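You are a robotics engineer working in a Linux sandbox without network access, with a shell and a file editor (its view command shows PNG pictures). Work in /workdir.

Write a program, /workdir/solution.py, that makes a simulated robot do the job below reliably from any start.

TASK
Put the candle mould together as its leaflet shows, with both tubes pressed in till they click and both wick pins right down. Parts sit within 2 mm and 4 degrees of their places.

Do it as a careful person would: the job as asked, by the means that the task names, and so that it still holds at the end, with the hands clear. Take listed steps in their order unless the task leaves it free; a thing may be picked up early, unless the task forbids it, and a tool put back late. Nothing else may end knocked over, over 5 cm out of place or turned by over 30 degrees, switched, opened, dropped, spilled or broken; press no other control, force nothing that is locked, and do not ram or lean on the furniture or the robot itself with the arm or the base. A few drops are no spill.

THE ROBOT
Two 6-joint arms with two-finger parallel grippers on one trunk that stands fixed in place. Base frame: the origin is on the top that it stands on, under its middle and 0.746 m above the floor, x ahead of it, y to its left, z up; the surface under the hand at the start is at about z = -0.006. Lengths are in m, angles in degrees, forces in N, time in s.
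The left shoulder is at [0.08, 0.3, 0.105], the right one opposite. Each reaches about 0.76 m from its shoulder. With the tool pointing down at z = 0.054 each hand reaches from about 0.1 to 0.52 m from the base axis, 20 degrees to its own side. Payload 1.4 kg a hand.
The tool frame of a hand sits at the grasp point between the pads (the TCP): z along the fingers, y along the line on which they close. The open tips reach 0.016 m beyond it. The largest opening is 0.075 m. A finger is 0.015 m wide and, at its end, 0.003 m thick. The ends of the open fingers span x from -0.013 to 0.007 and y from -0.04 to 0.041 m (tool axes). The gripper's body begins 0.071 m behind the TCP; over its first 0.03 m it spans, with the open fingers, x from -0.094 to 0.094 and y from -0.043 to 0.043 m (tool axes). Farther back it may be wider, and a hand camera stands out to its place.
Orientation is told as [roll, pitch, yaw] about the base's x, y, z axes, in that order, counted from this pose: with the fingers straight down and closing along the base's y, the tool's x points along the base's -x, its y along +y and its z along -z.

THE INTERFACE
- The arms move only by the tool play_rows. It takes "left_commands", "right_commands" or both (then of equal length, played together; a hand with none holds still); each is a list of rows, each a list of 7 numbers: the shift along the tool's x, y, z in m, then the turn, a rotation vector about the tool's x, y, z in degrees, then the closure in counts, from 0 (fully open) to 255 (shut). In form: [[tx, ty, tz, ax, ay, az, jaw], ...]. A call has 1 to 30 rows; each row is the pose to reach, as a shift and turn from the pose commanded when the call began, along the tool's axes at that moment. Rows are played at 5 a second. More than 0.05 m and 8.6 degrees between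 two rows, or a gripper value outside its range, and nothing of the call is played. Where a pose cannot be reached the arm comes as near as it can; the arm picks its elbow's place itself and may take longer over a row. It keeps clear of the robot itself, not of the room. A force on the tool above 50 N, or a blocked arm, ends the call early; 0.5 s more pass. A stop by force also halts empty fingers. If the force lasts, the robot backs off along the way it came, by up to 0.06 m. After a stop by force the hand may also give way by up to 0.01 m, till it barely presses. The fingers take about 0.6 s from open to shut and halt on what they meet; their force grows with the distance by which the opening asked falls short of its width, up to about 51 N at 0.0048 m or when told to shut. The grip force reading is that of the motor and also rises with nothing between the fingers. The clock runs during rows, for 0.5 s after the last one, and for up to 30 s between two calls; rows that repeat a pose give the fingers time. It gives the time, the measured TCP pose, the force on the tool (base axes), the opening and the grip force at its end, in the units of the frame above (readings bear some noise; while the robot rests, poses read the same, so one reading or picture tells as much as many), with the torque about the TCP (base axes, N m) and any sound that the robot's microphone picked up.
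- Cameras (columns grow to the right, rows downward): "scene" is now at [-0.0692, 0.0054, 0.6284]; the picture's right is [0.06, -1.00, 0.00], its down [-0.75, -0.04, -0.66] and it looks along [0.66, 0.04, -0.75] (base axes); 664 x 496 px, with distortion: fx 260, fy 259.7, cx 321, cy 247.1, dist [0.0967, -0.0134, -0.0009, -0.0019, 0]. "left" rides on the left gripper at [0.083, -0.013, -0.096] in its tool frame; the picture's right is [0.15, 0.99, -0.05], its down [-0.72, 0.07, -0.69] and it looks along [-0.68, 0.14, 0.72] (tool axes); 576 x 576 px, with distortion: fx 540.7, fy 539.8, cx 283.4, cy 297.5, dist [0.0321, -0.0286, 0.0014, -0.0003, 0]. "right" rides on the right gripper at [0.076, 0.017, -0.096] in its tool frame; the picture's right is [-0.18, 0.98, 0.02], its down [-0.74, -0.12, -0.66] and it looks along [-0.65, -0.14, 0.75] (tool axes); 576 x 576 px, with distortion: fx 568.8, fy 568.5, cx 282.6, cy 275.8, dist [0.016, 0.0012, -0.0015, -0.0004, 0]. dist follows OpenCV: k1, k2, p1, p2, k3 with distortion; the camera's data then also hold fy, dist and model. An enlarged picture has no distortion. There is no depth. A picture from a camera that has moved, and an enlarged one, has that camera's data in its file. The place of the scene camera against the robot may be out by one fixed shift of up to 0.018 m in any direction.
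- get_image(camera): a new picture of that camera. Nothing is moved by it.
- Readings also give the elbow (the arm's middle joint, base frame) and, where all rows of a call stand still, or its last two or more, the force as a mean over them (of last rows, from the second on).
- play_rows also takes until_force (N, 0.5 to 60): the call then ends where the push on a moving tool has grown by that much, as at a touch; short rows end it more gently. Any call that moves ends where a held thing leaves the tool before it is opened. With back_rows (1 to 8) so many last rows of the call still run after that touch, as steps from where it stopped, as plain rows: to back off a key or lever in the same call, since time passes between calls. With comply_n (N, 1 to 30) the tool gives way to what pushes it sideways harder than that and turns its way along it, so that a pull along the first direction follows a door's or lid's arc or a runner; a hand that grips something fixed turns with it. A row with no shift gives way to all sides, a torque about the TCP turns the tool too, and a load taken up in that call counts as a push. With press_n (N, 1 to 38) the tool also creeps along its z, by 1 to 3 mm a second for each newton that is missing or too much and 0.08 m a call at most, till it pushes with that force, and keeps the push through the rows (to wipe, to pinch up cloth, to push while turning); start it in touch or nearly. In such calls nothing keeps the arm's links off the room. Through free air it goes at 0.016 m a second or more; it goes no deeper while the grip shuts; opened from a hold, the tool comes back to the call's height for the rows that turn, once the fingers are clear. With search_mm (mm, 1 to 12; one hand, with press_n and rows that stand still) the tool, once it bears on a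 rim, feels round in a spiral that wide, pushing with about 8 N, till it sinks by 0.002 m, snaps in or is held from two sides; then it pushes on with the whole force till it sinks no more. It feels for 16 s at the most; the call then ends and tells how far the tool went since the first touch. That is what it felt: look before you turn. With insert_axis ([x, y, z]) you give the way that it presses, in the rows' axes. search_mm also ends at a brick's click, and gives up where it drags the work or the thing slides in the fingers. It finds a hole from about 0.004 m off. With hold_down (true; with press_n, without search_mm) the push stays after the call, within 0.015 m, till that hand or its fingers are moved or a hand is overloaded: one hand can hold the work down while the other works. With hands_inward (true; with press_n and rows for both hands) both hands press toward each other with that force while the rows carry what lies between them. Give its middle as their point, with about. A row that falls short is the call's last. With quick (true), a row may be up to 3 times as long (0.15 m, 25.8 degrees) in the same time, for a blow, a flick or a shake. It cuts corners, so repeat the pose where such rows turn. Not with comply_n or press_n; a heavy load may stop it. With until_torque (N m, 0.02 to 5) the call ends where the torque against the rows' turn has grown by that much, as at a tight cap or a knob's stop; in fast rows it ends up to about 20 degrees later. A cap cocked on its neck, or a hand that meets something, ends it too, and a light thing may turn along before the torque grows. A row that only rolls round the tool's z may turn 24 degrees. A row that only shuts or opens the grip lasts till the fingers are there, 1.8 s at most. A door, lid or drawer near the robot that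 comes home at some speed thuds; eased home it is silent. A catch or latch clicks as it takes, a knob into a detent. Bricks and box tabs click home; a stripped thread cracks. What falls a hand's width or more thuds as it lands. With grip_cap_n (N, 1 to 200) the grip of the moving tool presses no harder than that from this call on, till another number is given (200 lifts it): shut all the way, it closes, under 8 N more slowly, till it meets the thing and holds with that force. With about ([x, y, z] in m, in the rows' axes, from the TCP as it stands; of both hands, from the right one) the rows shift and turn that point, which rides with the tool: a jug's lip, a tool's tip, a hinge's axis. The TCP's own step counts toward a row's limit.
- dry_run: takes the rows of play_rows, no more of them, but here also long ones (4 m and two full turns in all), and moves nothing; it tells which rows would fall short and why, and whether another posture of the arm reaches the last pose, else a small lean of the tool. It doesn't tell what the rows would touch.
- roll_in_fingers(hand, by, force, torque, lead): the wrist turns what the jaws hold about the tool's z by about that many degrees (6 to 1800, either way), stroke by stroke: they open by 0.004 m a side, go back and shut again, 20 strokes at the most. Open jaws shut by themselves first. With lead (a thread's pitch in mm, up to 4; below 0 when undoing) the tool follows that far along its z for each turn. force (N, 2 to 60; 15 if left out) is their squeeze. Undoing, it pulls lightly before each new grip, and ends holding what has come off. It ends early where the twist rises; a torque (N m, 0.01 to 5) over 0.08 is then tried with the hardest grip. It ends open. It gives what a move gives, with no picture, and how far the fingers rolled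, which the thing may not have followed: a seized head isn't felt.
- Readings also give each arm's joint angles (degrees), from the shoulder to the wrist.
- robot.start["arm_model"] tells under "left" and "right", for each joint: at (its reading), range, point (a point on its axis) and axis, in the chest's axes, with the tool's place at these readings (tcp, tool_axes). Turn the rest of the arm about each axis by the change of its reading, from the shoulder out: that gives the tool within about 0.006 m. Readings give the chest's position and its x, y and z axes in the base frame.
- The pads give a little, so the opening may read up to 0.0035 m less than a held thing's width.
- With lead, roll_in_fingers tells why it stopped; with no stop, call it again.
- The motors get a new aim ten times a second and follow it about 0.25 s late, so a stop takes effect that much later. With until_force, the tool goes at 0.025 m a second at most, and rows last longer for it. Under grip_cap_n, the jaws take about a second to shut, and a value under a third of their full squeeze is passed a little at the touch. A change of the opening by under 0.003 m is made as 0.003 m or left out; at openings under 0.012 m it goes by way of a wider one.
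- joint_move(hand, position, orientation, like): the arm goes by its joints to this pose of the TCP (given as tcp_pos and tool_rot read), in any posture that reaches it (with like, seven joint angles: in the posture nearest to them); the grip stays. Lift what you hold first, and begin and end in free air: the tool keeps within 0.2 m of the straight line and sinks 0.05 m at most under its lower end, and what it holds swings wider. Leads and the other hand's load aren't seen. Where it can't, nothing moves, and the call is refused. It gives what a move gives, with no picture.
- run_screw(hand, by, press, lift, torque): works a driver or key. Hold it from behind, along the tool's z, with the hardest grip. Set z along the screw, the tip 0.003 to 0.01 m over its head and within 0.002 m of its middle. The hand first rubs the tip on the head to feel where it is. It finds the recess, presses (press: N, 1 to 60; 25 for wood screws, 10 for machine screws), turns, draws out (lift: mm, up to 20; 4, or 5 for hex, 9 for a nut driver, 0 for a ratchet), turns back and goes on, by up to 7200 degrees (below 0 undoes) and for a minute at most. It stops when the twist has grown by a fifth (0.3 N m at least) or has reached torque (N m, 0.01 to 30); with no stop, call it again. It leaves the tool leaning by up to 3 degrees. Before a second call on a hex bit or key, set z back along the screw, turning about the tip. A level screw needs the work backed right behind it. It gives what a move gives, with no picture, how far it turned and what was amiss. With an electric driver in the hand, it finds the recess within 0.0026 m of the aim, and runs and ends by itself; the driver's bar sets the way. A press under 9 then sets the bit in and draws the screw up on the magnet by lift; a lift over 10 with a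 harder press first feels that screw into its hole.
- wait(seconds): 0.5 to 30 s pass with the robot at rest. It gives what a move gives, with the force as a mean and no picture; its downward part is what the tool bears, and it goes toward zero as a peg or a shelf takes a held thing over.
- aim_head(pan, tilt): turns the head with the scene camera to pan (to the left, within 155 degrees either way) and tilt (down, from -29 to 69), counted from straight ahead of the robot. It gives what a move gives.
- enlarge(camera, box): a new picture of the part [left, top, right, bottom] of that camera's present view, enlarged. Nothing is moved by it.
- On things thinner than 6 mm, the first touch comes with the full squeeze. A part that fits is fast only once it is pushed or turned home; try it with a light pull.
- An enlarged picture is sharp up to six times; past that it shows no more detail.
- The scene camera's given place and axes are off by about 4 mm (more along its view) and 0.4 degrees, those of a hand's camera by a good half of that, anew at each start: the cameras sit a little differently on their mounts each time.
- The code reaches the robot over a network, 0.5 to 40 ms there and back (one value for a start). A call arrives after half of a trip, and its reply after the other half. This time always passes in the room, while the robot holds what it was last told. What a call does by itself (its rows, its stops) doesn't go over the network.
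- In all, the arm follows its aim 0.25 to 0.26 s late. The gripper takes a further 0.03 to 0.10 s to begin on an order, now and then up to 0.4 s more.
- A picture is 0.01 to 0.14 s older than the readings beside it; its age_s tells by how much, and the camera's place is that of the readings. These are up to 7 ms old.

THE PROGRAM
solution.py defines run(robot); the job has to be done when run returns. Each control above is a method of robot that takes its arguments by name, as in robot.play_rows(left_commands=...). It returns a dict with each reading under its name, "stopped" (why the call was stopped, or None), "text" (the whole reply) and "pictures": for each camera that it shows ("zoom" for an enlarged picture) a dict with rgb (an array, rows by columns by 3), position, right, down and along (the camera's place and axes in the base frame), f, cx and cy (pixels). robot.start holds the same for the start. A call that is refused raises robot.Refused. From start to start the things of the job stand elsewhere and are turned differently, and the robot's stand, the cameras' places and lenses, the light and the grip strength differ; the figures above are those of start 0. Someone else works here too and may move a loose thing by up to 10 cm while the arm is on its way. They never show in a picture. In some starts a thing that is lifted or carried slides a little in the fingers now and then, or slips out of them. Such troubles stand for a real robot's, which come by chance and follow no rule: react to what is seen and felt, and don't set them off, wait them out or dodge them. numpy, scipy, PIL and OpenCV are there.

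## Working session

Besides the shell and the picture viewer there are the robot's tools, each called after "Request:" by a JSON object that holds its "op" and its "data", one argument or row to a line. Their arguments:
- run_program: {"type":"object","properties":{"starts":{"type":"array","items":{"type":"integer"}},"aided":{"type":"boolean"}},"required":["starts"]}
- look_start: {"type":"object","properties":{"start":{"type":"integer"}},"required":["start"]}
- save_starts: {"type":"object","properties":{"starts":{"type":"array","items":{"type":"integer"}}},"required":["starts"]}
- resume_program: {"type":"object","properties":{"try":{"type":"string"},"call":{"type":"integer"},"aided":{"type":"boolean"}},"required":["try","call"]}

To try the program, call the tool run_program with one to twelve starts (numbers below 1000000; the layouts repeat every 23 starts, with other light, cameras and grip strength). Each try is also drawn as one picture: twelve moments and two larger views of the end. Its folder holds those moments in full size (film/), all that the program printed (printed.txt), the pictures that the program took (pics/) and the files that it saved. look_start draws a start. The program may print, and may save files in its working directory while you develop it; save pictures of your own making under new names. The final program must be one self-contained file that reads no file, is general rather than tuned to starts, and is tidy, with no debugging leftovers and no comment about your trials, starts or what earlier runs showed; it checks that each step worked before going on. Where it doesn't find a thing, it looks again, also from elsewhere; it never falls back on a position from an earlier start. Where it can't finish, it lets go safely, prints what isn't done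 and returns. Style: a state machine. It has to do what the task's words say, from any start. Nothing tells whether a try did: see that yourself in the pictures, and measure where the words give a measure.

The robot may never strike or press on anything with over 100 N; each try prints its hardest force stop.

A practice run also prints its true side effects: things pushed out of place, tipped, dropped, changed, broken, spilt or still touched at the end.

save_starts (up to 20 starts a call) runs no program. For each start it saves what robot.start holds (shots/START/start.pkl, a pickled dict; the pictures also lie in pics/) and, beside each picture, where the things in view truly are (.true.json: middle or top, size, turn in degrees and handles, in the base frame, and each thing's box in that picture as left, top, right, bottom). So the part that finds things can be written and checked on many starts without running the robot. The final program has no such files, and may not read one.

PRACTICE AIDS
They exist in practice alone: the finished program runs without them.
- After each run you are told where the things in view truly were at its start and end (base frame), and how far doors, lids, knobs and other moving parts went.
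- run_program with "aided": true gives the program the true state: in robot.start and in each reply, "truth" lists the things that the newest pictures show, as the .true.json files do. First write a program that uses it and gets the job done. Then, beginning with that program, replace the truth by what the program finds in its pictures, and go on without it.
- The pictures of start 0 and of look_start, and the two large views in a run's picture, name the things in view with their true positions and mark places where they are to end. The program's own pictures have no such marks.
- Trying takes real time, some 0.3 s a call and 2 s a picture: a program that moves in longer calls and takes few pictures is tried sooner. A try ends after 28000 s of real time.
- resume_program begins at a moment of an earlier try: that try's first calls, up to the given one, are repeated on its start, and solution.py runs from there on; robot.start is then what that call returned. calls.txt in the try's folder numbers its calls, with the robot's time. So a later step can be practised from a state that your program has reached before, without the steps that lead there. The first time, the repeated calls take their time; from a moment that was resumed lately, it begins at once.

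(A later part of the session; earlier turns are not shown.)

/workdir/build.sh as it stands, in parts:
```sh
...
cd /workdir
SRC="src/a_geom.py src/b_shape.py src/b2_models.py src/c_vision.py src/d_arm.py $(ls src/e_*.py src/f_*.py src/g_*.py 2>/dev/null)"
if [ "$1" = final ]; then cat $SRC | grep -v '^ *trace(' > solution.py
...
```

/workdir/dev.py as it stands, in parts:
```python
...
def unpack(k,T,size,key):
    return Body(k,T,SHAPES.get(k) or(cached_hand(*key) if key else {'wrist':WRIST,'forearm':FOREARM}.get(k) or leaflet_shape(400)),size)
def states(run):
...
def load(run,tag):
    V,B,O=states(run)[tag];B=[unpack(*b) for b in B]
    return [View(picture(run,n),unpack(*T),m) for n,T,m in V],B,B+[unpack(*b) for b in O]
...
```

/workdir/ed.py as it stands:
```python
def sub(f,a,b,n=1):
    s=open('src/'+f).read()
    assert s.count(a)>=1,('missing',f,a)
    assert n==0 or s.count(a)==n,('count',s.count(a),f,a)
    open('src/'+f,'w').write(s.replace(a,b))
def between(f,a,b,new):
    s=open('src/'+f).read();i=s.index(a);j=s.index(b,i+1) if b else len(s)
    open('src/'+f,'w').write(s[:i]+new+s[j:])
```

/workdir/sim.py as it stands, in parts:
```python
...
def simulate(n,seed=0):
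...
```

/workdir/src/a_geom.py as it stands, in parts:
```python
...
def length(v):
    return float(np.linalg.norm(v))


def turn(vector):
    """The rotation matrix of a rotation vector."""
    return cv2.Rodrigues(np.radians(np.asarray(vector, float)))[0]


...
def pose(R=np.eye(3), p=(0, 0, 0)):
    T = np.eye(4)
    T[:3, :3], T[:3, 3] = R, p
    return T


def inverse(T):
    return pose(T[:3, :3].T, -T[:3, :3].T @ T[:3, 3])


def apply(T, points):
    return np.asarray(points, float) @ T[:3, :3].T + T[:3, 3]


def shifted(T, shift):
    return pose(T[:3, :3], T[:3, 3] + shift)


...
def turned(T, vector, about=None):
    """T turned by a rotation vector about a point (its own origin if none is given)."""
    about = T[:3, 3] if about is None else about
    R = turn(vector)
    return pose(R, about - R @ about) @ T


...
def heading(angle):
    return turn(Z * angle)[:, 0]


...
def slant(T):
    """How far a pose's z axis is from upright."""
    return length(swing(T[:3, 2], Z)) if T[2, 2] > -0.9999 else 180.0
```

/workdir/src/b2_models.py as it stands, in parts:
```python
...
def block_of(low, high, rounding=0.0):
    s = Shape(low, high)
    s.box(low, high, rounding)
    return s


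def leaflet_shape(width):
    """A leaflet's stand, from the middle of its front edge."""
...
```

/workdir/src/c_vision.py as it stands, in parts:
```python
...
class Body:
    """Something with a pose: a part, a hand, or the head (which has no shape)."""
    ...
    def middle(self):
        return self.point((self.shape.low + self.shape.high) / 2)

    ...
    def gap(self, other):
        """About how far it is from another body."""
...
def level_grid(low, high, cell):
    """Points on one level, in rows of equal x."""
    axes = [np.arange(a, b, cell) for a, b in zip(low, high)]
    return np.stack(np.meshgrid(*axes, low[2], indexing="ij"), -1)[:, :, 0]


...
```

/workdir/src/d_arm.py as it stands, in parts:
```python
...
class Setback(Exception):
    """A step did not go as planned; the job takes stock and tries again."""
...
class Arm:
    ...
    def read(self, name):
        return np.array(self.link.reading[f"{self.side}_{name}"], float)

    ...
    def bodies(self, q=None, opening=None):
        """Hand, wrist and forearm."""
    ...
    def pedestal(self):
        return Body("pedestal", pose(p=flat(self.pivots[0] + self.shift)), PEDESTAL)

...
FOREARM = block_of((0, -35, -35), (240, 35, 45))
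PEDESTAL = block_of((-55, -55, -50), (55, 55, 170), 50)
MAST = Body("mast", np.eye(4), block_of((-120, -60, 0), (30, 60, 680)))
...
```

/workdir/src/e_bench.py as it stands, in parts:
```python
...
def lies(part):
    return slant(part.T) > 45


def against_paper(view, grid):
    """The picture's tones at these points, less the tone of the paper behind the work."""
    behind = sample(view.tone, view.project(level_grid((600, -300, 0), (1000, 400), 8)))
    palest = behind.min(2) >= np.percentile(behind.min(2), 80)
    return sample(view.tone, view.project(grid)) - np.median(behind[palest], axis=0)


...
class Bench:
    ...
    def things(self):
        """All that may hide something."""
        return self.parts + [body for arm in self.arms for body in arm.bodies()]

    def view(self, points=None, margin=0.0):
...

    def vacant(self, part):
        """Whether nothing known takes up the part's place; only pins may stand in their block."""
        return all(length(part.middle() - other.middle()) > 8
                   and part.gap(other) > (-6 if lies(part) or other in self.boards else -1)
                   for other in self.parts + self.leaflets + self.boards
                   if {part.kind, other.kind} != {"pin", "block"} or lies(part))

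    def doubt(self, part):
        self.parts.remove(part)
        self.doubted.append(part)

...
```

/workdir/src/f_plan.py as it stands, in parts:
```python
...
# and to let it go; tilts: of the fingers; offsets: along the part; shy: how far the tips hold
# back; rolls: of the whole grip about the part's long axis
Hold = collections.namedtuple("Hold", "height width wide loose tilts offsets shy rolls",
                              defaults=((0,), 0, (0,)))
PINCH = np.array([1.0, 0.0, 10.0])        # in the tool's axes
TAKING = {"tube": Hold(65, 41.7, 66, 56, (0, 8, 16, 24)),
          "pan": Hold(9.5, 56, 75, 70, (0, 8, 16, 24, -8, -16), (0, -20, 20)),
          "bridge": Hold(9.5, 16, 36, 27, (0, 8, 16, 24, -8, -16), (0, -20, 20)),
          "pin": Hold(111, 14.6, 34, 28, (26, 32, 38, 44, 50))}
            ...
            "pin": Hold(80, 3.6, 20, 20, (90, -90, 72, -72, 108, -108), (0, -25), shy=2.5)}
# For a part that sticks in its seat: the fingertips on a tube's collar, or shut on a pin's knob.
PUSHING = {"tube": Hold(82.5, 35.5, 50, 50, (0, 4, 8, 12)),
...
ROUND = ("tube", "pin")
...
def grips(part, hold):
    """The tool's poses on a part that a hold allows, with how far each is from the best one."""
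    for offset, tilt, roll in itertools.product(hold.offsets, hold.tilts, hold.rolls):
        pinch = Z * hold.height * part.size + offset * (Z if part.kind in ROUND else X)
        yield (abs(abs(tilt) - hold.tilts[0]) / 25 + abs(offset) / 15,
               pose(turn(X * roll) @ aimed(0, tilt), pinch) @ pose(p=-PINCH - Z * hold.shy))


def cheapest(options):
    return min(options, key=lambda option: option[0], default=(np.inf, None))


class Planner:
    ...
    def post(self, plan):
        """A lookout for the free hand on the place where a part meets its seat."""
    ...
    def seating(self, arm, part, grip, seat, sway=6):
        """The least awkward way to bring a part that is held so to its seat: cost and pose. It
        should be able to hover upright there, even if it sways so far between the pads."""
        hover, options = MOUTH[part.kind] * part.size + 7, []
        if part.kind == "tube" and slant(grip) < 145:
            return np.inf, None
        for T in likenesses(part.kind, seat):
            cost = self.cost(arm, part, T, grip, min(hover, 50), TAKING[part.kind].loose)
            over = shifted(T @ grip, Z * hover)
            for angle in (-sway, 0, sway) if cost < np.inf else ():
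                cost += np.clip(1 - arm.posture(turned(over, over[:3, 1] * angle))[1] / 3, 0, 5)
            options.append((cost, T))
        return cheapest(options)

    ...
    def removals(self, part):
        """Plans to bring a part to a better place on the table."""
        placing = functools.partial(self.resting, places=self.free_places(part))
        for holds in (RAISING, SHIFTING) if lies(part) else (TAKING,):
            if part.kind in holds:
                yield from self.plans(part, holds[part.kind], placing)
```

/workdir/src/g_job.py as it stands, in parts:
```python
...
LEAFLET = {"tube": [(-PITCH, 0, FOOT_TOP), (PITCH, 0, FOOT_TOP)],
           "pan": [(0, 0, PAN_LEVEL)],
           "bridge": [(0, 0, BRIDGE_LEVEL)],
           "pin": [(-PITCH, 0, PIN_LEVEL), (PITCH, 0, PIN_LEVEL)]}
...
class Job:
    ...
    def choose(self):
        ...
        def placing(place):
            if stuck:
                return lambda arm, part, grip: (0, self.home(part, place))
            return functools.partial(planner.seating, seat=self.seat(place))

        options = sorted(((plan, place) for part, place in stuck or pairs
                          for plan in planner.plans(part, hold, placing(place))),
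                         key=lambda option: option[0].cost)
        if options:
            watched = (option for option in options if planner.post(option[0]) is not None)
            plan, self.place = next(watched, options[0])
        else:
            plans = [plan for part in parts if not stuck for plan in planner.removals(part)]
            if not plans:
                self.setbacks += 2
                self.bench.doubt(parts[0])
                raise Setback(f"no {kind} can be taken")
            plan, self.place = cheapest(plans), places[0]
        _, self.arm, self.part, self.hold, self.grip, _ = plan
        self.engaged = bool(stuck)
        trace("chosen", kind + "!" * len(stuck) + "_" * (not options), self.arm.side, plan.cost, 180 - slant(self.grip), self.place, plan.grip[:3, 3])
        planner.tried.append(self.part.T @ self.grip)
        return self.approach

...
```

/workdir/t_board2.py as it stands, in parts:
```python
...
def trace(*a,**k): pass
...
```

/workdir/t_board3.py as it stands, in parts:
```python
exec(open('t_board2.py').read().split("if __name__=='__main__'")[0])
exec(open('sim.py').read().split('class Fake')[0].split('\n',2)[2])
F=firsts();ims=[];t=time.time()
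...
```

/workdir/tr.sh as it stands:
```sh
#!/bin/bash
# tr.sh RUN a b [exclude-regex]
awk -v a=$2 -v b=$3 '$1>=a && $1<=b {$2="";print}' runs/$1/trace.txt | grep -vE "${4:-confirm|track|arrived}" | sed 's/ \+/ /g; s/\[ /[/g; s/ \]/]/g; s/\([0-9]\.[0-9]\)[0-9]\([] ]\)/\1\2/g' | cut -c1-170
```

View /workdir/v/a.jpg

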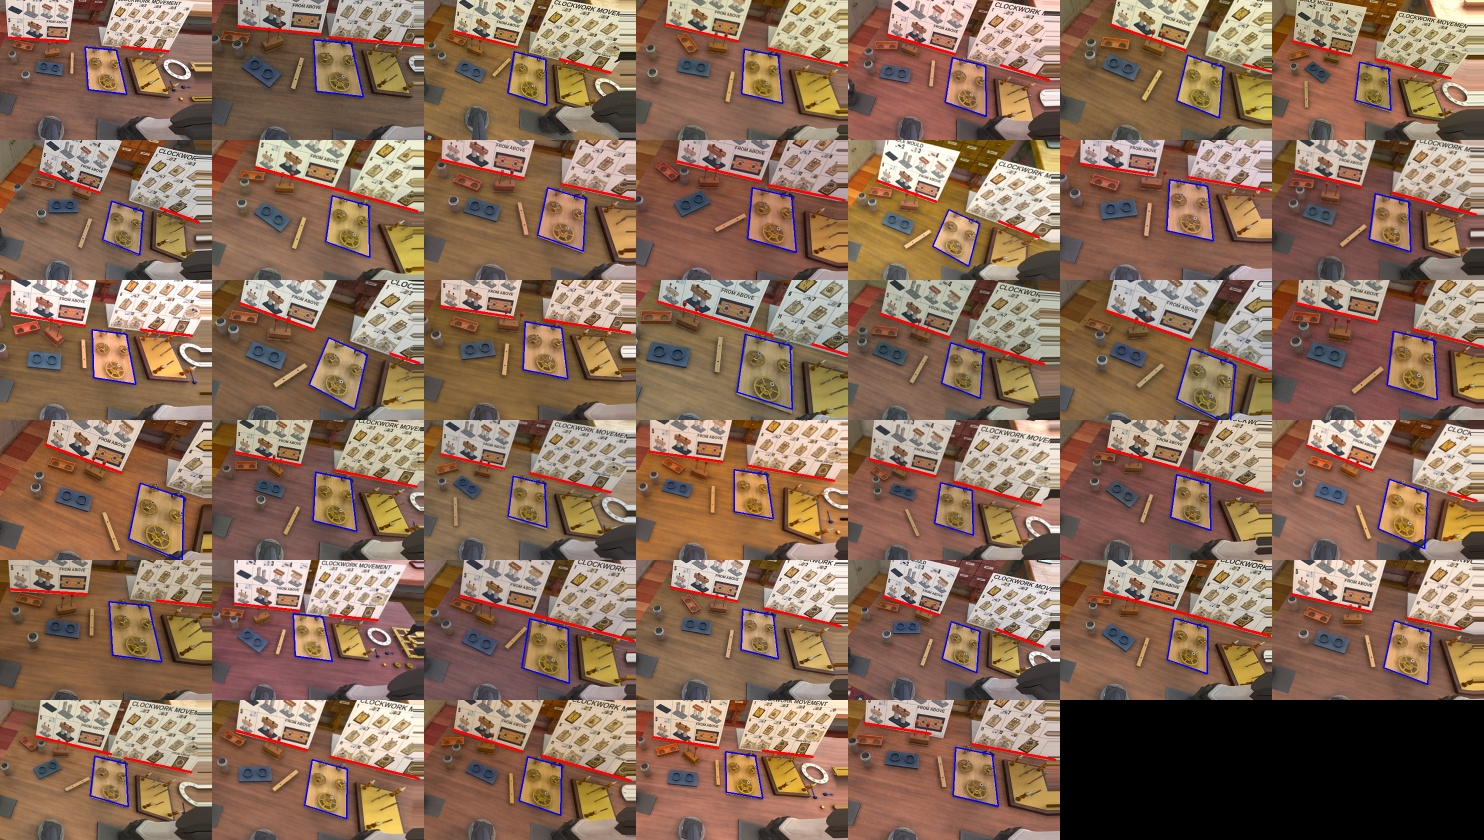

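```bash
cd /workdir && python3 - <<'EOF'
from ed import *
between('e_bench.py','def leaflets_in(view):','def boards_in','''def straight_runs(points):
    """The long straight stretches, roughly along y, among points that are sorted by y."""
    while len(points):
        runs = []
        for yaw in np.arange(-30, 30, 0.5):
            depths = points @ heading(yaw)
            lined_up = np.abs(depths[:, None] - depths) < 4
            line = points[lined_up[lined_up.sum(1).argmax()]]
            runs += [(yaw, run) for run in
                     np.split(line, np.flatnonzero(np.diff(line[:, 1]) > 90) + 1)]
        yaw, run = max(runs, key=lambda option: len(option[1]))
        if len(run) < 30:
            return
        yield yaw, run
        points = points[(points[:, 1] < run[0, 1]) | (points[:, 1] > run[-1, 1])]


def leaflets_in(view):
    """The leaflets that stand on the table: large and white, with a straight lower edge, which
    goes on wherever paper shows just behind it."""
    grid = level_grid((380, -700, 0), (1000, 600), 3)
    tone = against_paper(view, grid)
    white = ((tone.min(2) > -0.28) & (np.ptp(tone, axis=2) < 0.12)).astype(np.uint8)
    _, labels, stats, _ = cv2.connectedComponentsWithStats(
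        cv2.morphologyEx(white, cv2.MORPH_CLOSE, np.ones((5, 5))))
    paper = (labels > 0) & (stats[labels, cv2.CC_STAT_AREA] > 1500)
    front = grid[paper.argmax(0), np.arange(paper.shape[1])][paper[:120].any(0)]
    edges = list(straight_runs(front))
    for _, edge in edges:
        front = front[(front[:, 1] < edge[0, 1]) | (front[:, 1] > edge[-1, 1])]
    for yaw, edge in edges:
        T = pose(turn(Z * yaw), edge.mean(0))
        behind, along, _ = apply(inverse(T), np.vstack([edge, front])).T
        along = along[(behind > -5) & (behind < 60) & (np.abs(along) < 320 + 200 * (behind < 5))]
        yield Body("leaflet", T @ pose(p=Y * (along.min() + along.max()) / 2),
                   leaflet_shape(np.ptp(along) + 10))


''')
EOF
python3 t_board3.py | tr -d "'[]" | sed 's/ [0-9]*, [0-9]*$//' | paste - - | cut -c1-200
```

```text
0 ?(589 -427) w444, (16 10) y0 w18	1 (16 232) y0 w493
2 (3 247) y0 w513	3 ?(551 86) w439, (18 8) y0 w-28
10 ?(468 -188) w930	11 ?(529 17) w458, (9 101) y1 w-15
17 (-2 42) y0 w209, (4 8) y0 w35	4 ?(531 81) w442, (8 91) y0 w168
5 ?(531 -204) w819	6 (16 19) y0 w39, (25 38) y2 w-90
7 ?(538 10) w466, (5 45) y1 w-29	8 ?(512 46) w443, (22 88) y0 w144
9 (19 3) y0 w25, (18 83) y0 w146	13 (15 13) y0 w34, (12 -24) y-1 w39
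21 (6 4) y-1 w26, ?(536 -356) w583	100 ?(505 48) w444, (15 123) y0 w72
101 (12 11) y0 w27, (15 -31) y0 w57	102 ?(471 -135) w831
103 ?(527 16) w457, (9 47) y0 w85	104 (5 -4) y0 w30, (6 126) y1 w-97
105 (11 14) y0 w38, (11 134) y-1 w70	106 ?(502 53) w428, (10 203) y0 w-8
107 (12 -29) y0 w41, (12 4) y0 w26	109 (6 -23) y0 w47, (9 16) y0 w35
110 ?(549 -450) w488, (0 12) y0 w29	112 ?(535 100) w489, (-5 -12) y-1 w8
97 ?(523 -221) w857	14 ?(508 53) w428, (14 137) y-1 w124
207 ?(582 -404) w387, (8 2) y0 w13	208 (0 0) y0 w94, ?(531 109) w469
209 ?(472 -183) w925	210 ?(538 75) w436, (8 -21) y0 w12
211 ?(529 72) w438, (9 84) y0 w164	212 ?(510 -239) w886
213 (3 12) y0 w36, (6 114) y1 w110	214 (-4 3) y0 w78, ?(531 21) w464
223 ?(525 70) w444, (17 37) y1 w136	226 ?(533 92) w485, (15 43) y0 w126
228 ?(539 -372) w589, (6 0) y0 w33	229 (-1 -1) y1 w-15, (-4 3) y2 w30
1.9004571437835693	
```

View /workdir/v/a.jpg

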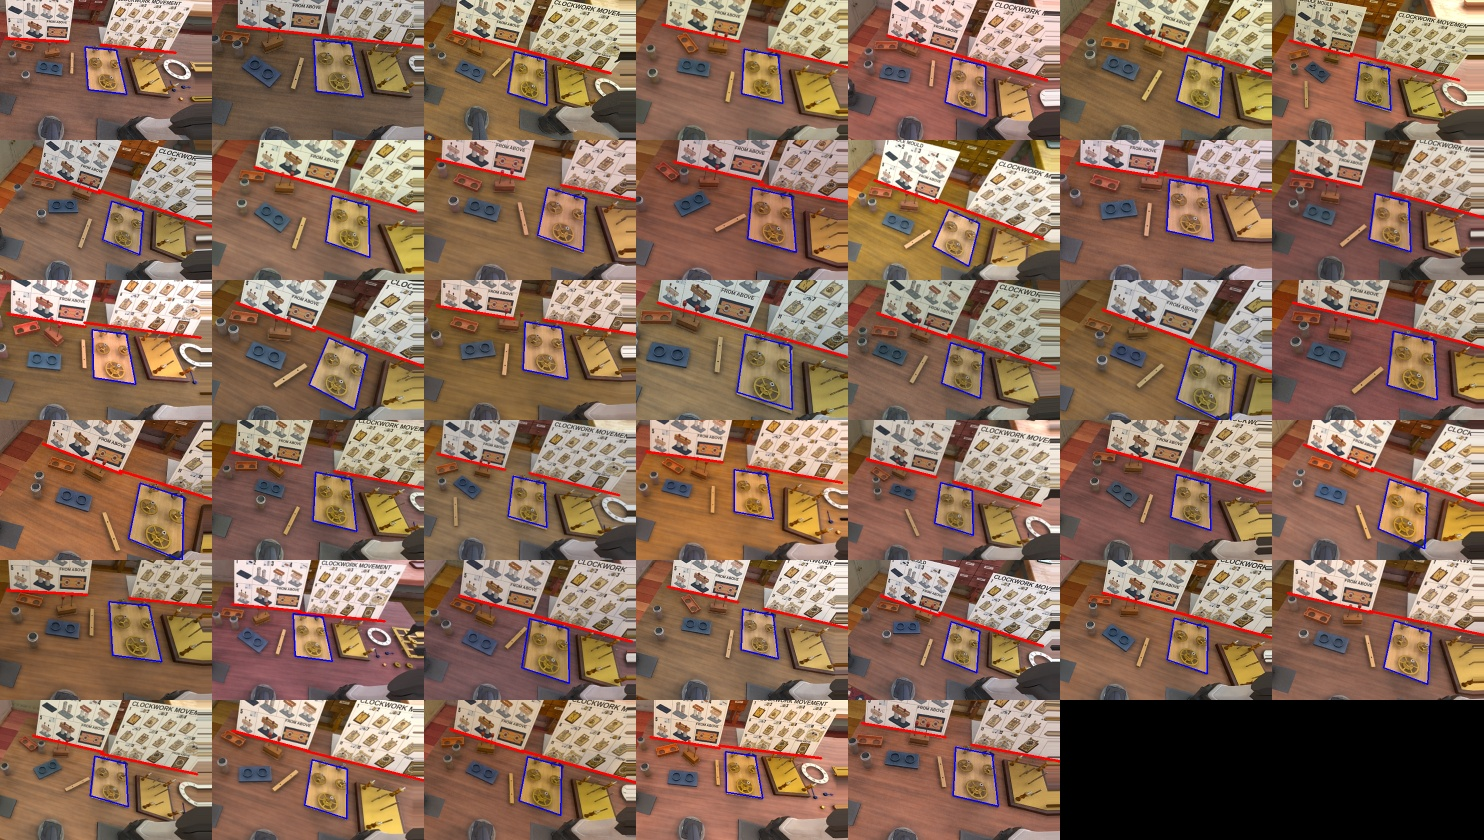

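```bash
cd /workdir && python3 - <<'EOF'
from ed import *
between('e_bench.py','def straight_runs(points):','def boards_in','''def straight_runs(points):
    """The long straight stretches among points that are sorted by y: for each, a pose with its
    y axis along the stretch, and half its length."""
    while len(points):
        runs = []
        for yaw in np.arange(-30, 30, 0.5):
            depths = points @ heading(yaw)
            lined_up = np.abs(depths[:, None] - depths) < 4
            line = points[lined_up[lined_up.sum(1).argmax()]]
            runs += [(yaw, run) for run in
                     np.split(line, np.flatnonzero(np.diff(line[:, 1]) > 90) + 1)]
        yaw, run = max(runs, key=lambda option: len(option[1]))
        if len(run) < 30:
            return
        yield pose(turn(Z * yaw), run.mean(0)), length(run[-1] - run[0]) / 2
        points = points[(points[:, 1] < run[0, 1]) | (points[:, 1] > run[-1, 1])]


def leaflets_in(view):
    """The leaflets that stand on the table: large and white, with a straight lower edge, which
    goes on wherever paper shows just behind it."""
    grid = level_grid((380, -700, 0), (1000, 600), 3)
    tone = against_paper(view, grid)
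    white = ((tone.min(2) > -0.25) & (np.ptp(tone, axis=2) < 0.12)).astype(np.uint8)
    _, labels, stats, _ = cv2.connectedComponentsWithStats(
        cv2.morphologyEx(white, cv2.MORPH_CLOSE, np.ones((5, 5))))
    paper = (labels > 0) & (stats[labels, cv2.CC_STAT_AREA] > 1500)
    front = grid[paper.argmax(0), np.arange(paper.shape[1])][paper[:120].any(0)]
    for T, half in sorted(straight_runs(front), key=lambda edge: inverse(edge[0])[0, 3]):
        behind, along, _ = apply(inverse(T), front).T
        own = (behind > -5) & (behind < 50) & (np.abs(along) < half + 200)
        if own.any():
            front, along = front[~own], along[own]
            yield Body("leaflet", T @ pose(p=Y * (along.min() + along.max()) / 2),
                       leaflet_shape(np.ptp(along) + 10))


''')
between('e_bench.py','    def vacant(self, part):','    def doubt','''    def vacant(self, part):
        """Whether nothing known takes up the part's place; only pins may stand in their block."""
        return all(length(part.middle() - other.middle()) > 8
                   and part.gap(other) > (-8 if lies(part) or other in self.leaflets else -1)
                   for other in self.parts + self.leaflets + self.boards * lies(part)
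                   if {part.kind, other.kind} != {"pin", "block"} or lies(part))

''')
sub('e_bench.py','''        return self.parts + [body for arm in self.arms for body in arm.bodies()]
''','''        return self.parts + [body for arm in self.arms for body in arm.bodies()]
''')
sub('f_plan.py','Hold(65, 41.7, 66, 56, (0, 8, 16, 24))','Hold(65, 41.7, 66, 56, (0, 8, 16, 24, 32, 44))')
sub('d_arm.py','block_of((-55, -55, -50), (55, 55, 170), 50)','block_of((-55, -55, -50), (55, 55, 200), 50)')
EOF
sed -i 's/> (-8 if lies(part) or other in self.leaflets else -1)/> (-6 if lies(part) or other in self.leaflets else -1)/' src/e_bench.py
python3 t_board3.py | tr -d "'[]" | sed 's/ [0-9]*, [0-9]*$//' | paste - - - | cut -c1-200
cat > near.py <<'EOF'
# python3 near.py KIND LAYOUT x,y[,yaw] ...   : part of KIND moved to these places
exec(open('sim.py').read().split("\nif __name__")[0])
_world=world
def one(kind,n,xy):
    def w(n):
        r=_world(n);P=[p for p in r[0] if p.kind==kind];p=min(P,key=lambda p:length(p.T[:2,3]-xy[:2]))
        group=[p]+[q for q in r[0] if kind=='block' and q.kind=='pin'];d=np.append(xy[:2]-p.T[:2,3],0);c=p.T[:3,3].copy()
        for g in group:g.T=shifted(turned(g.T,Z*(xy[2] if len(xy)>2 else 0),c),d)
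        return r
    globals()['world']=w
    import io
    s=io.StringIO()
    with contextlib.redirect_stdout(s): simulate(n)
    print(xy,s.getvalue().strip()[:230],flush=True)
if __name__=='__main__':
    from multiprocessing import Pool
    os.environ['ALL']='1'
    kind=sys.argv[1]
    if kind in('tube','pan'):
        for k in list(LEAFLET)[list(LEAFLET).index(kind)+1:]: del LEAFLET[k]
    with Pool(2) as p:p.starmap(one,[(kind,int(sys.argv[2]),np.array(eval(a),float)) for a in sys.argv[3:]],1)
EOF
OMP_NUM_THREADS=1 timeout 560 python3 near.py tube 7 145,301 135,270 135,340 160,300 160,350 160,250 180,300 130,220 130,390 150,420 110,170 200,380
```

```text
0 ?(589 -425) w434, (17 9) y0 w17	1 (17 229) y-1 w530	2 (4 244) y0 w550
3 (19 106) y0 w161, ?(554 108) w397	10 ?(466 -206) w998	11 (10 100) y1 w-15, ?(530 17) w444
17 (-1 47) y0 w196, (5 8) y0 w28	4 (9 91) y0 w168, ?(531 81) w434	5 ?(530 -221) w871
6 (24 130) y1 w86, (17 18) y0 w28	7 ?(539 10) w466, (6 24) y1 w-77	8 (25 -8) y-2 w-49, ?(493 -48) w621
9 (18 83) y0 w146, (19 6) y0 w15	13 (14 64) y0 w217, (16 15) y-1 w24	21 ?(536 -355) w580, (7 3) y0 w16
100 (16 123) y0 w72, ?(505 47) w434	101 (15 50) y1 w215, (12 11) y0 w18	102 ?(472 -131) w864
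103 (10 47) y0 w86, ?(528 16) w445	104 (6 -7) y0 w18, (7 79) y1 w-191	105 (10 135) y0 w73, (11 15) y0 w24
106 (11 100) y0 w-214, ?(503 54) w429	107 (12 69) y0 w239, (13 8) y0 w11	109 (7 55) y0 w201, (10 18) y0 w26
110 (0 9) y0 w24, ?(549 -450) w483	112 (-2 84) y-1 w201, ?(539 140) w402	97 ?(522 -235) w912
14 (13 34) y0 w-82, ?(509 53) w428	207 ?(583 -406) w385, (8 1) y0 w11	208 ?(541 20) w644, (0 -19) y0 w40
209 ?(472 -187) w964	210 (9 73) y0 w201, ?(540 94) w392	211 (15 -38) y-2 w-80, ?(530 69) w432
212 ?(511 -235) w904	213 (7 116) y0 w106, (3 14) y0 w26	214 ?(529 -44) w580, (-3 -17) y0 w36
223 ?(517 -25) w629, (19 -61) y1 w-59	226 (16 81) y0 w201, ?(534 93) w474	228 ?(539 -364) w584, (8 1) y0 w26
229 (-4 3) y1 w24, (-2 87) y1 w150	1.7595410346984863	
[145. 301.] 7 0  FAIL 12s 261  tuL c2.0 t0 [ube can be taken] []
[135. 270.] 7 0  FAIL 12s 261  tuL c2.0 t0 [ube can be taken] []
[135. 340.] 7 0  ok 11s 467  tuL c2.0 t0 tuL c6.5 t0
[160. 300.] 7 0  ok 11s 452  tuL c2.0 t0 tuL c3.8 t0
[160. 250.] 7 0  ok 13s 468  tuL c2.0 t0 tuL c2.8 t8
[160. 350.] 7 0  ok 13s 467  tuL c1.9 t0 tuL c2.3 t8
[180. 300.] 7 0  ok 12s 469  tuL c2.0 t0 tuL c2.9 t8
[130. 220.] 7 0  ok 13s 455  tuL c2.0 t0 tuL c2.9 t0
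[130. 390.] 7 0  ok 13s 493  tuL c2.0 t0 tuL c3.8 t0
[150. 420.] 7 0  ok 13s 465  tuL c2.0 t0 tuL c2.9 t0
[200. 380.] 7 0  ok 13s 460  tuL c1.8 t0 tuL c2.3 t8
[110. 170.] 7 0  ok 15s 471  tuL c2.0 t0 tuL c2.9 t0
```

```bash
cd /workdir && python3 - <<'EOF'
from ed import *
sub('f_plan.py','(0, 8, 16, 24, 32, 44))','(0, 8, 16, 24, 32))')
sub('f_plan.py','''# back; rolls: of the whole grip about the part's long axis
Hold = collections.namedtuple("Hold", "height width wide loose tilts offsets shy rolls",
                              defaults=((0,), 0, (0,)))''','''# back; rolls: of the whole grip about the part's long axis; aside: from that axis to the pinch
Hold = collections.namedtuple("Hold", "height width wide loose tilts offsets shy rolls aside",
                              defaults=((0,), 0, (0,), 0))''')
sub('f_plan.py','''# For a part that sticks in its seat''','''# For a tube that stands where the open fingers have no room: by its rim, to shift it.
PLUCKING = {"tube": Hold(80.5, 3.2, 18, 16, (0, 8), aside=15.5)}
# For a part that sticks in its seat''')
sub('f_plan.py','''        pinch = Z * hold.height * part.size + offset * (Z if part.kind in ROUND else X)
''','''        pinch = (Z * hold.height + Y * hold.aside) * part.size
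        pinch += offset * (Z if part.kind in ROUND else X)
''')
sub('f_plan.py','''        if part.kind == "tube" and slant(grip) < 145:''','''        if part.kind == "tube" and (slant(grip) < 145 or abs(inverse(grip)[1, 3]) > 10):''')
sub('f_plan.py','if lies(part) else (TAKING,):','if lies(part) else (TAKING, PLUCKING):')
sub('e_bench.py','''        return self.parts + [body for arm in self.arms for body in arm.bodies()]
''','''        return self.parts + [body for arm in self.arms for body in (*arm.bodies(), arm.pedestal())]
''')
between('g_job.py','''        if options:
            watched''','''        _, self.arm, self.part, self.hold''','''        awkward = not stuck and all(plan.cost > 12 for plan, _ in options)
        removals = [plan for part in parts if awkward for plan in planner.removals(part)]
        if removals and (not options or cheapest(removals).cost < options[0][0].cost):
            plan, self.place = cheapest(removals), places[0]
        elif options:
            watched = (option for option in options if planner.post(option[0]) is not None)
            plan, self.place = next(watched, options[0])
        else:
            self.setbacks += 2
            self.bench.doubt(parts[0])
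            raise Setback(f"no {kind} can be taken")
''')
sub('g_job.py','"_" * (not options)','"_" * any(plan is r for r in removals)')
s=open('dev.py').read().replace("'forearm':FOREARM}","'forearm':FOREARM,'pedestal':PEDESTAL}");open('dev.py','w').write(s)
EOF
OMP_NUM_THREADS=1 timeout 560 python3 near.py tube 7 145,301 135,270 135,340 140,320 150,280 130,250 | cut -c1-150; ./build.sh; cat src/dev_drop.py | head -12; sed -n 44,48p runs/023_start214/calls.txt; ./tr.sh 023_start214 52 60 "confirm|resid" | head
```

```text
[135. 270.] 7 0  FAIL 13s 261  tuL c2.0 t0 [ube can be taken] []
[145. 301.] 7 0  ok 16s 605  tuL c2.0 t0 tu_L c8.2 t0 [rest 0] tuL c2.3 t8
[135. 340.] 7 0  ok 11s 467  tuL c2.0 t0 tuL c6.5 t0
[140. 320.] 7 0  FAIL 12s 261  tuL c2.0 t0 [ube can be taken] []
[150. 280.] 7 0  ok 11s 457  tuL c2.0 t0 tuL c7.7 t0
[130. 250.] 7 0  FAIL 12s 261  tuL c2.0 t0 [ube can be taken] []


_DROP={}
_play=Arm.play
_carry=Job.carry
def _carry2(self):
    if 'rng' not in _DROP:
        _DROP['rng']=rng=np.random.default_rng(int(abs(sum(self.link.start['left_tcp_pos'])*1e4)))
        _DROP['todo']=[k for k,p in DROPS if rng.random()<p] or [DROPS[0][0]]
    if self.part.kind in _DROP['todo']:
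        _DROP['todo'].remove(self.part.kind); _DROP['now']=_DROP['rng'].uniform(*SHARE)
    return _carry(self)
44 87.6 s enlarge
45 88.6 s enlarge
46 88.7 s enlarge
47 88.8 s enlarge
48 88.9 s enlarge
52 == choose
52 chosen tube left 1.7 0.0 [34.0 0 14.0] [1. 0. 72.2]
52 == approach
53 travel left 1 -0.0 [126.5 24.5] [3.1 -14.1 119.8 71.5 92.4 1.7]
54 arrived [-0.1 0.3 -0.2 0.0 -0.2 0.3] [0.2 0. 0.5 -0.2 0.3 -0.0]
54 == grasp
55 sight 0.0 0 [1.6 0.0] <027>
55 SETBACK the left hand doesn't see the tube
55 == recover
59 == survey
```

```bash
cd /workdir && ./tr.sh 023_start229 350 361 "confirm|arrived" | cut -c1-130; echo; ./tr.sh 023_start213 136 149 "confirm|arrived|register|expect|track" | cut -c1-130; echo; ./tr.sh 023_start207 140 150 "confirm|arrived|register|expect|track|glance|nudge" | cut -c1-130
```

```text
351 == choose
351 chosen pin left 4.5 32.0 [-34.0 0 14.5] [-4.4 0. 121.8]
351 == approach
352 travel left 1 -0.0 [150.4 15.8] [38.9 38.1 48.5 60.5 107.6 33.6]
353 == grasp
354 sight 0.7 0 [1.5 0.5] <112>
356 sight 0.8 0 [2.2 0.2] <113>
358 sight 0.8 0 [1.1 0.1] <114>
358 off [1.7 0.0 1.1] [-0.4 0.4 0.2]
358 nudge [-1.0 0.1 -1.8 0.4 0.4 0.0] [0. 0. 0.3 0. -0.2 0.] [-0.0 1.5 -1.9 1.4 -0.1 -0.0]
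360 sight 0.8 0 [2.3 0.0] <115>
360 off [-9.5 -2.3 -14.1] [0.8 -1.9 -0.6]
360 SETBACK the left hand doesn't get to the pin
360 == recover

136 push 6 [0.6 -0.3 7.7] [0.5 0.8 0.7] [0.2 -0.1 0.] 36.60
137 push 10 [0.3 -0.7 10.5] [0.8 1.6 0.4] [0.2 -0.1 0.2] 36.60
138 push 14 [0.8 -0.8 15.2] [0.5 0.9 0.1] [0.3 -0.2 0.] 36.60
139 push 18 [-0.4 0.8 16.9] [0.7 1.2 -0.3] [0.4 -0.2 0.] 36.60
140 push 22 [0.4 0.6 19.6] [1.1 1.8 -1.3] [0.4 -0.0 0.1] 36.60
141 push 26 [1.8 0.2 22.6] [-0.1 2.0 -4.7] [0.6 0.0 0.0] 36.60
141 == release
146 == inspect
149 misfit tube [-0.2 0.1] 1.5 [0.0 0.1 -0.] F [-0.1 0.1 -1.3]
149 RESULT tube 0.2 1.5 0.15
149 SETBACK the tube hasn't clicked
149 == recover

140 == grasp
141 sight 0.8 0 [4.5 0.8] <062>
143 sight 0.7 0 [0.8 0.2] <063>
145 sight 0.7 0 [1.1 0.4] <064>
145 off [-0.4 -0.2 0.4] [0.0 -0.5 0.0]
146 gripped 33.1 39.2 51.4
146 == lift
148 sight 0.6 0 [0.1 0.3] <065>
149 == carry
149 == set_down
149 rest 23.6 [160.3 142.3 16.9] 87.70
149 travel left 3 -0.0 [17.6 30.0] [34.0 -12.5 132. 61.5 90.1 65.2]
150 !! play_rows stopped in row 13 (left hand): the held thing left the tool; the commanded pose is now the measured one heard: No
150 SETBACK the left arm was stopped: stopped in row 13 (left hand): the held thing left the tool; the commanded pose is now the m
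150 == recover
```

```bash
cd /workdir && python3 - <<'EOF'
import pickle,numpy as np,re
np.set_printoptions(precision=1,suppress=True,linewidth=200)
f=open('runs/023_start229/log.pkl','rb');L=[]
try:
    while 1:L.append(pickle.load(f))
except EOFError:pass
for n,c,k,r in L:
    if 350<=n<=372 and 'left_commands' in k: print(n,len(k['left_commands']),np.array(k['left_commands'][-1][:6])*(1000,1000,1000,1,1,1),np.array(r['left_tcp_pos'])*1000,np.array(r['left_ft_force']),np.array(r['left_joint angles']))
t=open('runs/023_start229/texts.txt').read()
i=t.index('#357 ');print(t[i:i+300])
EOF
./tr.sh 023_start229 340 385 "confirm|sight|register|track" | grep -E "arrived|nudge|off|chosen|travel" | cut -c1-140; python3 dev.py 023_start229 113f 114f 115f
```

```text
352 3 [0. 0. 0. 0. 0. 0.] [248.5 459.2 272.1] [ 0.6 -1.2 -0.6] [-40.2 -15.8   0.   85.7  78.3  89.6  -1.4]
353 30 [ 150.9 -513.8   32.1   27.2   -2.8   30.6] [483.3  -6.9 165.8] [-0.9  0.8 -1.2] [ 38.9  37.5   0.   49.5  60.  107.7  33.9]
355 9 [ 6.   3.6  7.9  0.7 -0.2 -0.1] [485.6  -7.2 146.6] [ 1.4 -1.5  0.9] [ 38.7  37.    0.   54.7  55.7 107.3  33.6]
357 8 [16.1  4.2 25.3 -4.5  7.6  2.3] [487.5  -5.9 127.7] [0.5 0.1 0.4] [ 38.3  47.8   0.   37.9  68.9 106.7  33.5]
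359 3 [ 6.6  2.   3.5 -0.4  1.   0.3] [482.3  -3.4 110. ] [-1.3  1.  -2.6] [ 38.3  48.7   0.   39.6  69.2 106.4  33.5]
361 5 [ 4.2  0.6  5.3 -0.6  0.5  0.2] [481.4  -2.9 106. ] [ 2.4 -1.   0.4] [ 38.3  48.6   0.   40.7  68.6 106.4  33.6]
362 5 [ 2.7  0.5  3.1 -0.3  0.4  0.1] [481.   -2.2 103.9] [-0.6  0.2 -0.2] [ 38.3  48.5   0.   41.2  68.5 106.4  33.5]
363 5 [ 1.3  0.7  1.7 -0.2  0.2  0.1] [480.8  -2.3 101.3] [ 0.8 -0.8  0.7] [ 38.3  48.5   0.   41.8  68.1 106.4  33.5]
364 5 [ 1.4 -0.1  2.2 -0.1  0.1  0. ] [480.   -0.9  94.2] [-3.   1.6 -2.1] [ 38.3  48.6   0.   43.2  67.3 106.4  33.5]
365 5 [ 4.   1.3  6.  -0.4  0.6  0.2] [479.1  -0.7  89.5] [ 0.7 -1.4  0.4] [ 38.3  48.6   0.   44.3  66.7 106.4  33.5]
366 5 [ 2.9  0.1  3.8 -0.2  0.3  0.2] [477.9   0.   85.9] [ 1.4 -1.4  0.5] [ 38.3  48.7   0.   44.8  66.6 106.4  33.5]
367 3 [0. 0. 0. 0. 0. 0.] [477.9   0.   85.8] [ 1.6 -0.6  0. ] [ 38.3  48.7   0.   44.8  66.6 106.4  33.5]
368 19 [-30.3   2.3 -63.9   3.5  -5.8  -1.9] [477.9   1.5 162.6] [-2.6  2.3 -2.4] [ 38.3  42.2   0.   40.3  69.4 106.7  33.5]
369 3 [0. 0. 0. 0. 0. 0.] [477.4   0.6 162.8] [-2.   2.8 -2.1] [ 38.4  42.2   0.   40.3  69.4 106.7  33.5]
370 30 [ 137.1  447.  -237.1  -23.    -0.4  -32.5] [249.8 458.7 272.1] [ 0.7 -1.   0.2] [-39.9 -15.5   0.   85.4  78.5  89.6  -1.6]
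371 3 [0. 0. 0. 0. 0. 0.] [249.  458.7 271.4] [ 0.7 -0.4  0.7] [-40.  -15.6   0.   85.7  78.5  89.6  -1.6]
#357 play_rows {}
t: 554.1
left_tcp_pos: [0.4875, -0.0059, 0.1277]
left_tool_rot: [-1.4, -30.0, -0.6]
left_ft_force: [0.5, 0.1, 0.4]
left_torque: [0.02, 0.0, 0.04]
left_width: 0.0343
left_gripper_force: 0.0
left_joint angles: [38.3, 47.8, 0.0, 37.9, 68.9, 106.7, 33.5]
left_elbow: [0.229, 0.166, 0.28
345 travel right 1 -0.0 [52.8 157.7] [-39.6 -16.0 85.3 80.9 89.8 2.1]
347 arrived [0.3 -0.2 -0.1 -0.1 0.2 0.1] [-0.5 -0.2 -0.0 0.3 -0.0 0.1]
347 travel left 1 -0.0 [29.8 151.0] [-39.9 -15.3 85.5 78.4 89.6 -1.3]
348 arrived [0.1 -0.2 0.1 -0.1 0.1 -0.0] [-0.2 -0.2 -0.3 0.3 0.1 0.3]
351 chosen pin left 4.5 32.0 [-34.0 0 14.5] [-4.4 0. 121.8]
352 travel left 1 -0.0 [150.4 15.8] [38.9 38.1 48.5 60.5 107.6 33.6]
353 arrived [-0.0 -0.6 1.1 -0.6 -0.0 0.2] [0.1 1.1 -1.4 0.4 0.2 0.0]
358 off [1.7 0.0 1.1] [-0.4 0.4 0.2]
358 nudge [-1.0 0.1 -1.8 0.4 0.4 0.0] [0. 0. 0.3 0. -0.2 0.] [-0.0 1.5 -1.9 1.4 -0.1 -0.0]
360 off [-9.5 -2.3 -14.1] [0.8 -1.9 -0.6]
369 travel left 1 -0.0 [19.2 151.0] [-39.9 -15.3 85.5 78.4 89.6 -1.3]
370 arrived [-0.0 -0.0 -0.1 0.1 -0.0 -0.2] [-0.1 -0.4 0.4 0.0 -0.1 -0.0]
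374 chosen pin left 4.6 32.0 [-34.0 0 14.5] [-3.8 2.2 121.8]
375 travel left 1 -0.0 [150.9 18.1] [35.5 45.9 33.0 70.2 90.9 4.2]
376 arrived [-0.0 -0.4 0.8 -0.5 0.1 0.2] [0.1 0.9 -1.0 0.3 -0.1 0.0]
381 off [-2.2 -0.9 -5.2] [-0.1 -0.9 0.0]
381 nudge [-0.7 -0.4 5.7 -0.3 -0.8 0.0] [0. 0. -1.2 1.0 -0.2 0.] [0.1 -0.5 -0.6 0.2 0.2 0.1]
383 off [-2.2 -0.9 -1.8] [-0.1 -1.1 0.0]
383 nudge [0.6 -1.3 2.7 -0.4 -1.1 0.0] [0. 0. -0.4 0. -0.2 0.] [0.0 -0.2 -0.8 0.3 -0.4 -0.0]
385 off [1.6 -0.5 1.3] [-0.2 -0.6 0.0]
385 nudge [-0.8 -0.1 -1.9 -0.1 -0.6 0.0] [0. 0. 0.3 0. 0. 0.6] [0.0 -0.0 -0.3 0.1 -0.4 0.0]
```

View /workdir/v/a.jpg

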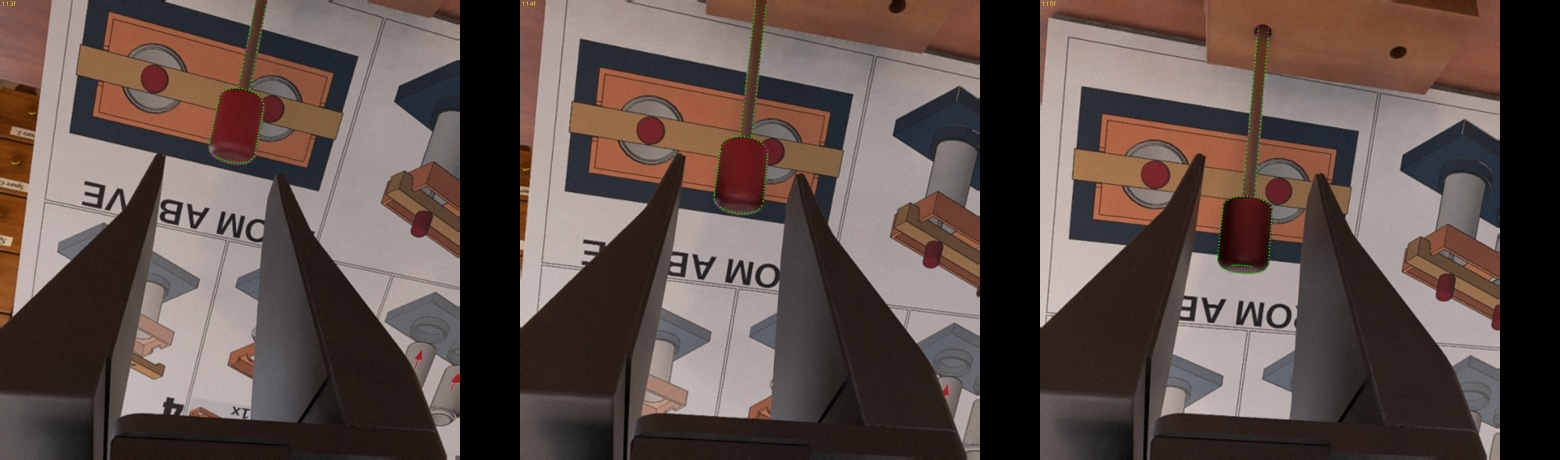

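```bash
cd /workdir && python3 - <<'EOF'
import glob,re,numpy as np
np.set_printoptions(precision=2,suppress=True,linewidth=200)
arr=lambda s:[np.array(x.split(),float) for x in re.findall(r'\[([^\[\]]*)\]',s)]
for run in sorted(glob.glob('runs/023*')+glob.glob('runs/019*')):
    R=[]
    for l in open(run+'/trace.txt'):
        if ' travel ' in l: g=arr(l)[-1];side=l.split()[3]
        if 'arrived' in l and side=='left': e,ld=arr(l);R.append([*g,*e])
    R=np.array(R);o=[]
    for a,b in((0,45),(45,60),(60,80),(80,90),(90,110),(110,180)):
        m=(R[:,2]>=a)&(R[:,2]<b);o.append('%5.2f %5.2f %5.2f'%tuple(R[m][:,7:10].mean(0)) if m.any() else ' '*17)
    print(run[-3:],' | '.join(o))
EOF
```

```text
100                   |                   |  0.07 -0.13 -0.02 |  0.00  0.06 -0.04 |  0.11  0.09 -0.06 |  0.06 -0.26  0.06
101  0.00 -0.20 -0.13 |                   |  0.07 -0.04 -0.21 |  0.04  0.04  0.07 |  0.17  0.05 -0.08 | -0.12  0.03 -0.03
102                   |                   |  0.07  0.08 -0.13 | -0.13  0.13 -0.06 |  0.03  0.31 -0.25 |  0.04 -0.04  0.07
103  0.48 -0.40 -0.14 |  0.36 -0.85  0.24 |  0.12  0.01 -0.10 |  0.04 -0.06  0.05 |  0.14 -0.06  0.01 | -0.44 -0.06  0.09
104  0.27 -0.88  0.36 |                   |  0.34 -0.02 -0.11 | -0.19  0.17 -0.09 |  0.27  0.05 -0.17 | -0.27 -0.00  0.05
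105                   |                   |  0.02  0.24 -0.18 | -0.26  0.22  0.02 |  0.12  0.18 -0.12 | -0.11  0.03  0.01
106                   | -0.15  0.41  0.07 |  0.03  0.19 -0.20 |  0.05 -0.02  0.05 |  0.15 -0.21  0.12 | -0.18 -0.21  0.26
107                   |                   |  0.05  0.29 -0.16 | -0.03 -0.10  0.08 |  0.07 -0.02  0.05 |  0.09 -0.08  0.11
109                   |                   | -0.04  0.20 -0.04 |  0.03  0.10 -0.05 | -0.02  0.18 -0.09 | -0.10 -0.10  0.09
110                   |                   | -0.04  0.15 -0.14 | -0.19  0.00 -0.00 |  0.15  0.09 -0.12 | -0.13 -0.11 -0.00
112                   |                   |  0.13  0.35 -0.21 |  0.07 -0.03  0.01 |  0.14  0.02 -0.03 | -0.35 -0.11  0.16
t97                   |                   |  0.02  0.33 -0.22 | -0.00  0.20 -0.00 |  0.13 -0.30  0.45 | -0.32 -0.21  0.30
207                   | -0.26  0.37  0.03 |  0.14  0.08 -0.08 | -0.16  0.16 -0.06 | -0.03 -0.05  0.03 |  0.07  0.03  0.16
208                   |                   | -0.14  0.15 -0.15 |  0.12 -0.14  0.12 |  0.01  0.05 -0.03 | -0.19  0.06 -0.03
209                   |                   |                   | -0.02  0.02 -0.00 | -0.02  0.14 -0.08 | -0.08 -0.13  0.14
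210 -0.14 -0.17 -0.20 | -0.04  0.12 -0.23 |  0.06  0.14 -0.17 | -0.02  0.02  0.03 | -0.08 -0.09  0.04 | -0.08 -0.12  0.17
211 -0.72  1.28 -1.00 | -0.33  0.85 -0.52 |  0.09  0.36 -0.26 | -0.17  0.28 -0.20 | -0.11  0.20 -0.21 | -0.05 -0.10  0.07
212                   |                   | -0.06  0.21 -0.17 |  0.03  0.27 -0.12 |  0.15 -0.01  0.14 | -0.32 -0.05  0.10
213                   |                   |  0.07 -0.20  0.04 |  0.01 -0.04 -0.04 |  0.14  0.09 -0.09 | -0.20 -0.02  0.10
214                   | -0.25 -0.28  0.28 |                   |  0.23  0.07 -0.03 | -0.04 -0.04 -0.07 | -0.23 -0.15  0.11
223                   |                   | -0.02  0.26 -0.22 | -0.05  0.14 -0.10 |  0.34 -0.07  0.03 |  0.00 -0.24  0.11
226                   |                   |  0.04 -0.11 -0.01 |  0.05 -0.15  0.06 |  0.15 -0.11  0.13 | -0.21 -0.07  0.07
228                   | -0.75  1.15 -0.17 | -0.06  0.32  0.01 | -0.06  0.04 -0.08 |  0.01  0.37 -0.13 | -0.26 -0.14  0.11
229 -0.37  0.69 -0.44 | -0.28  0.86 -0.56 |  0.25  0.00 -0.07 | -0.24  0.12 -0.08 | -0.01  0.02 -0.00 |  0.09 -0.28  0.23
```

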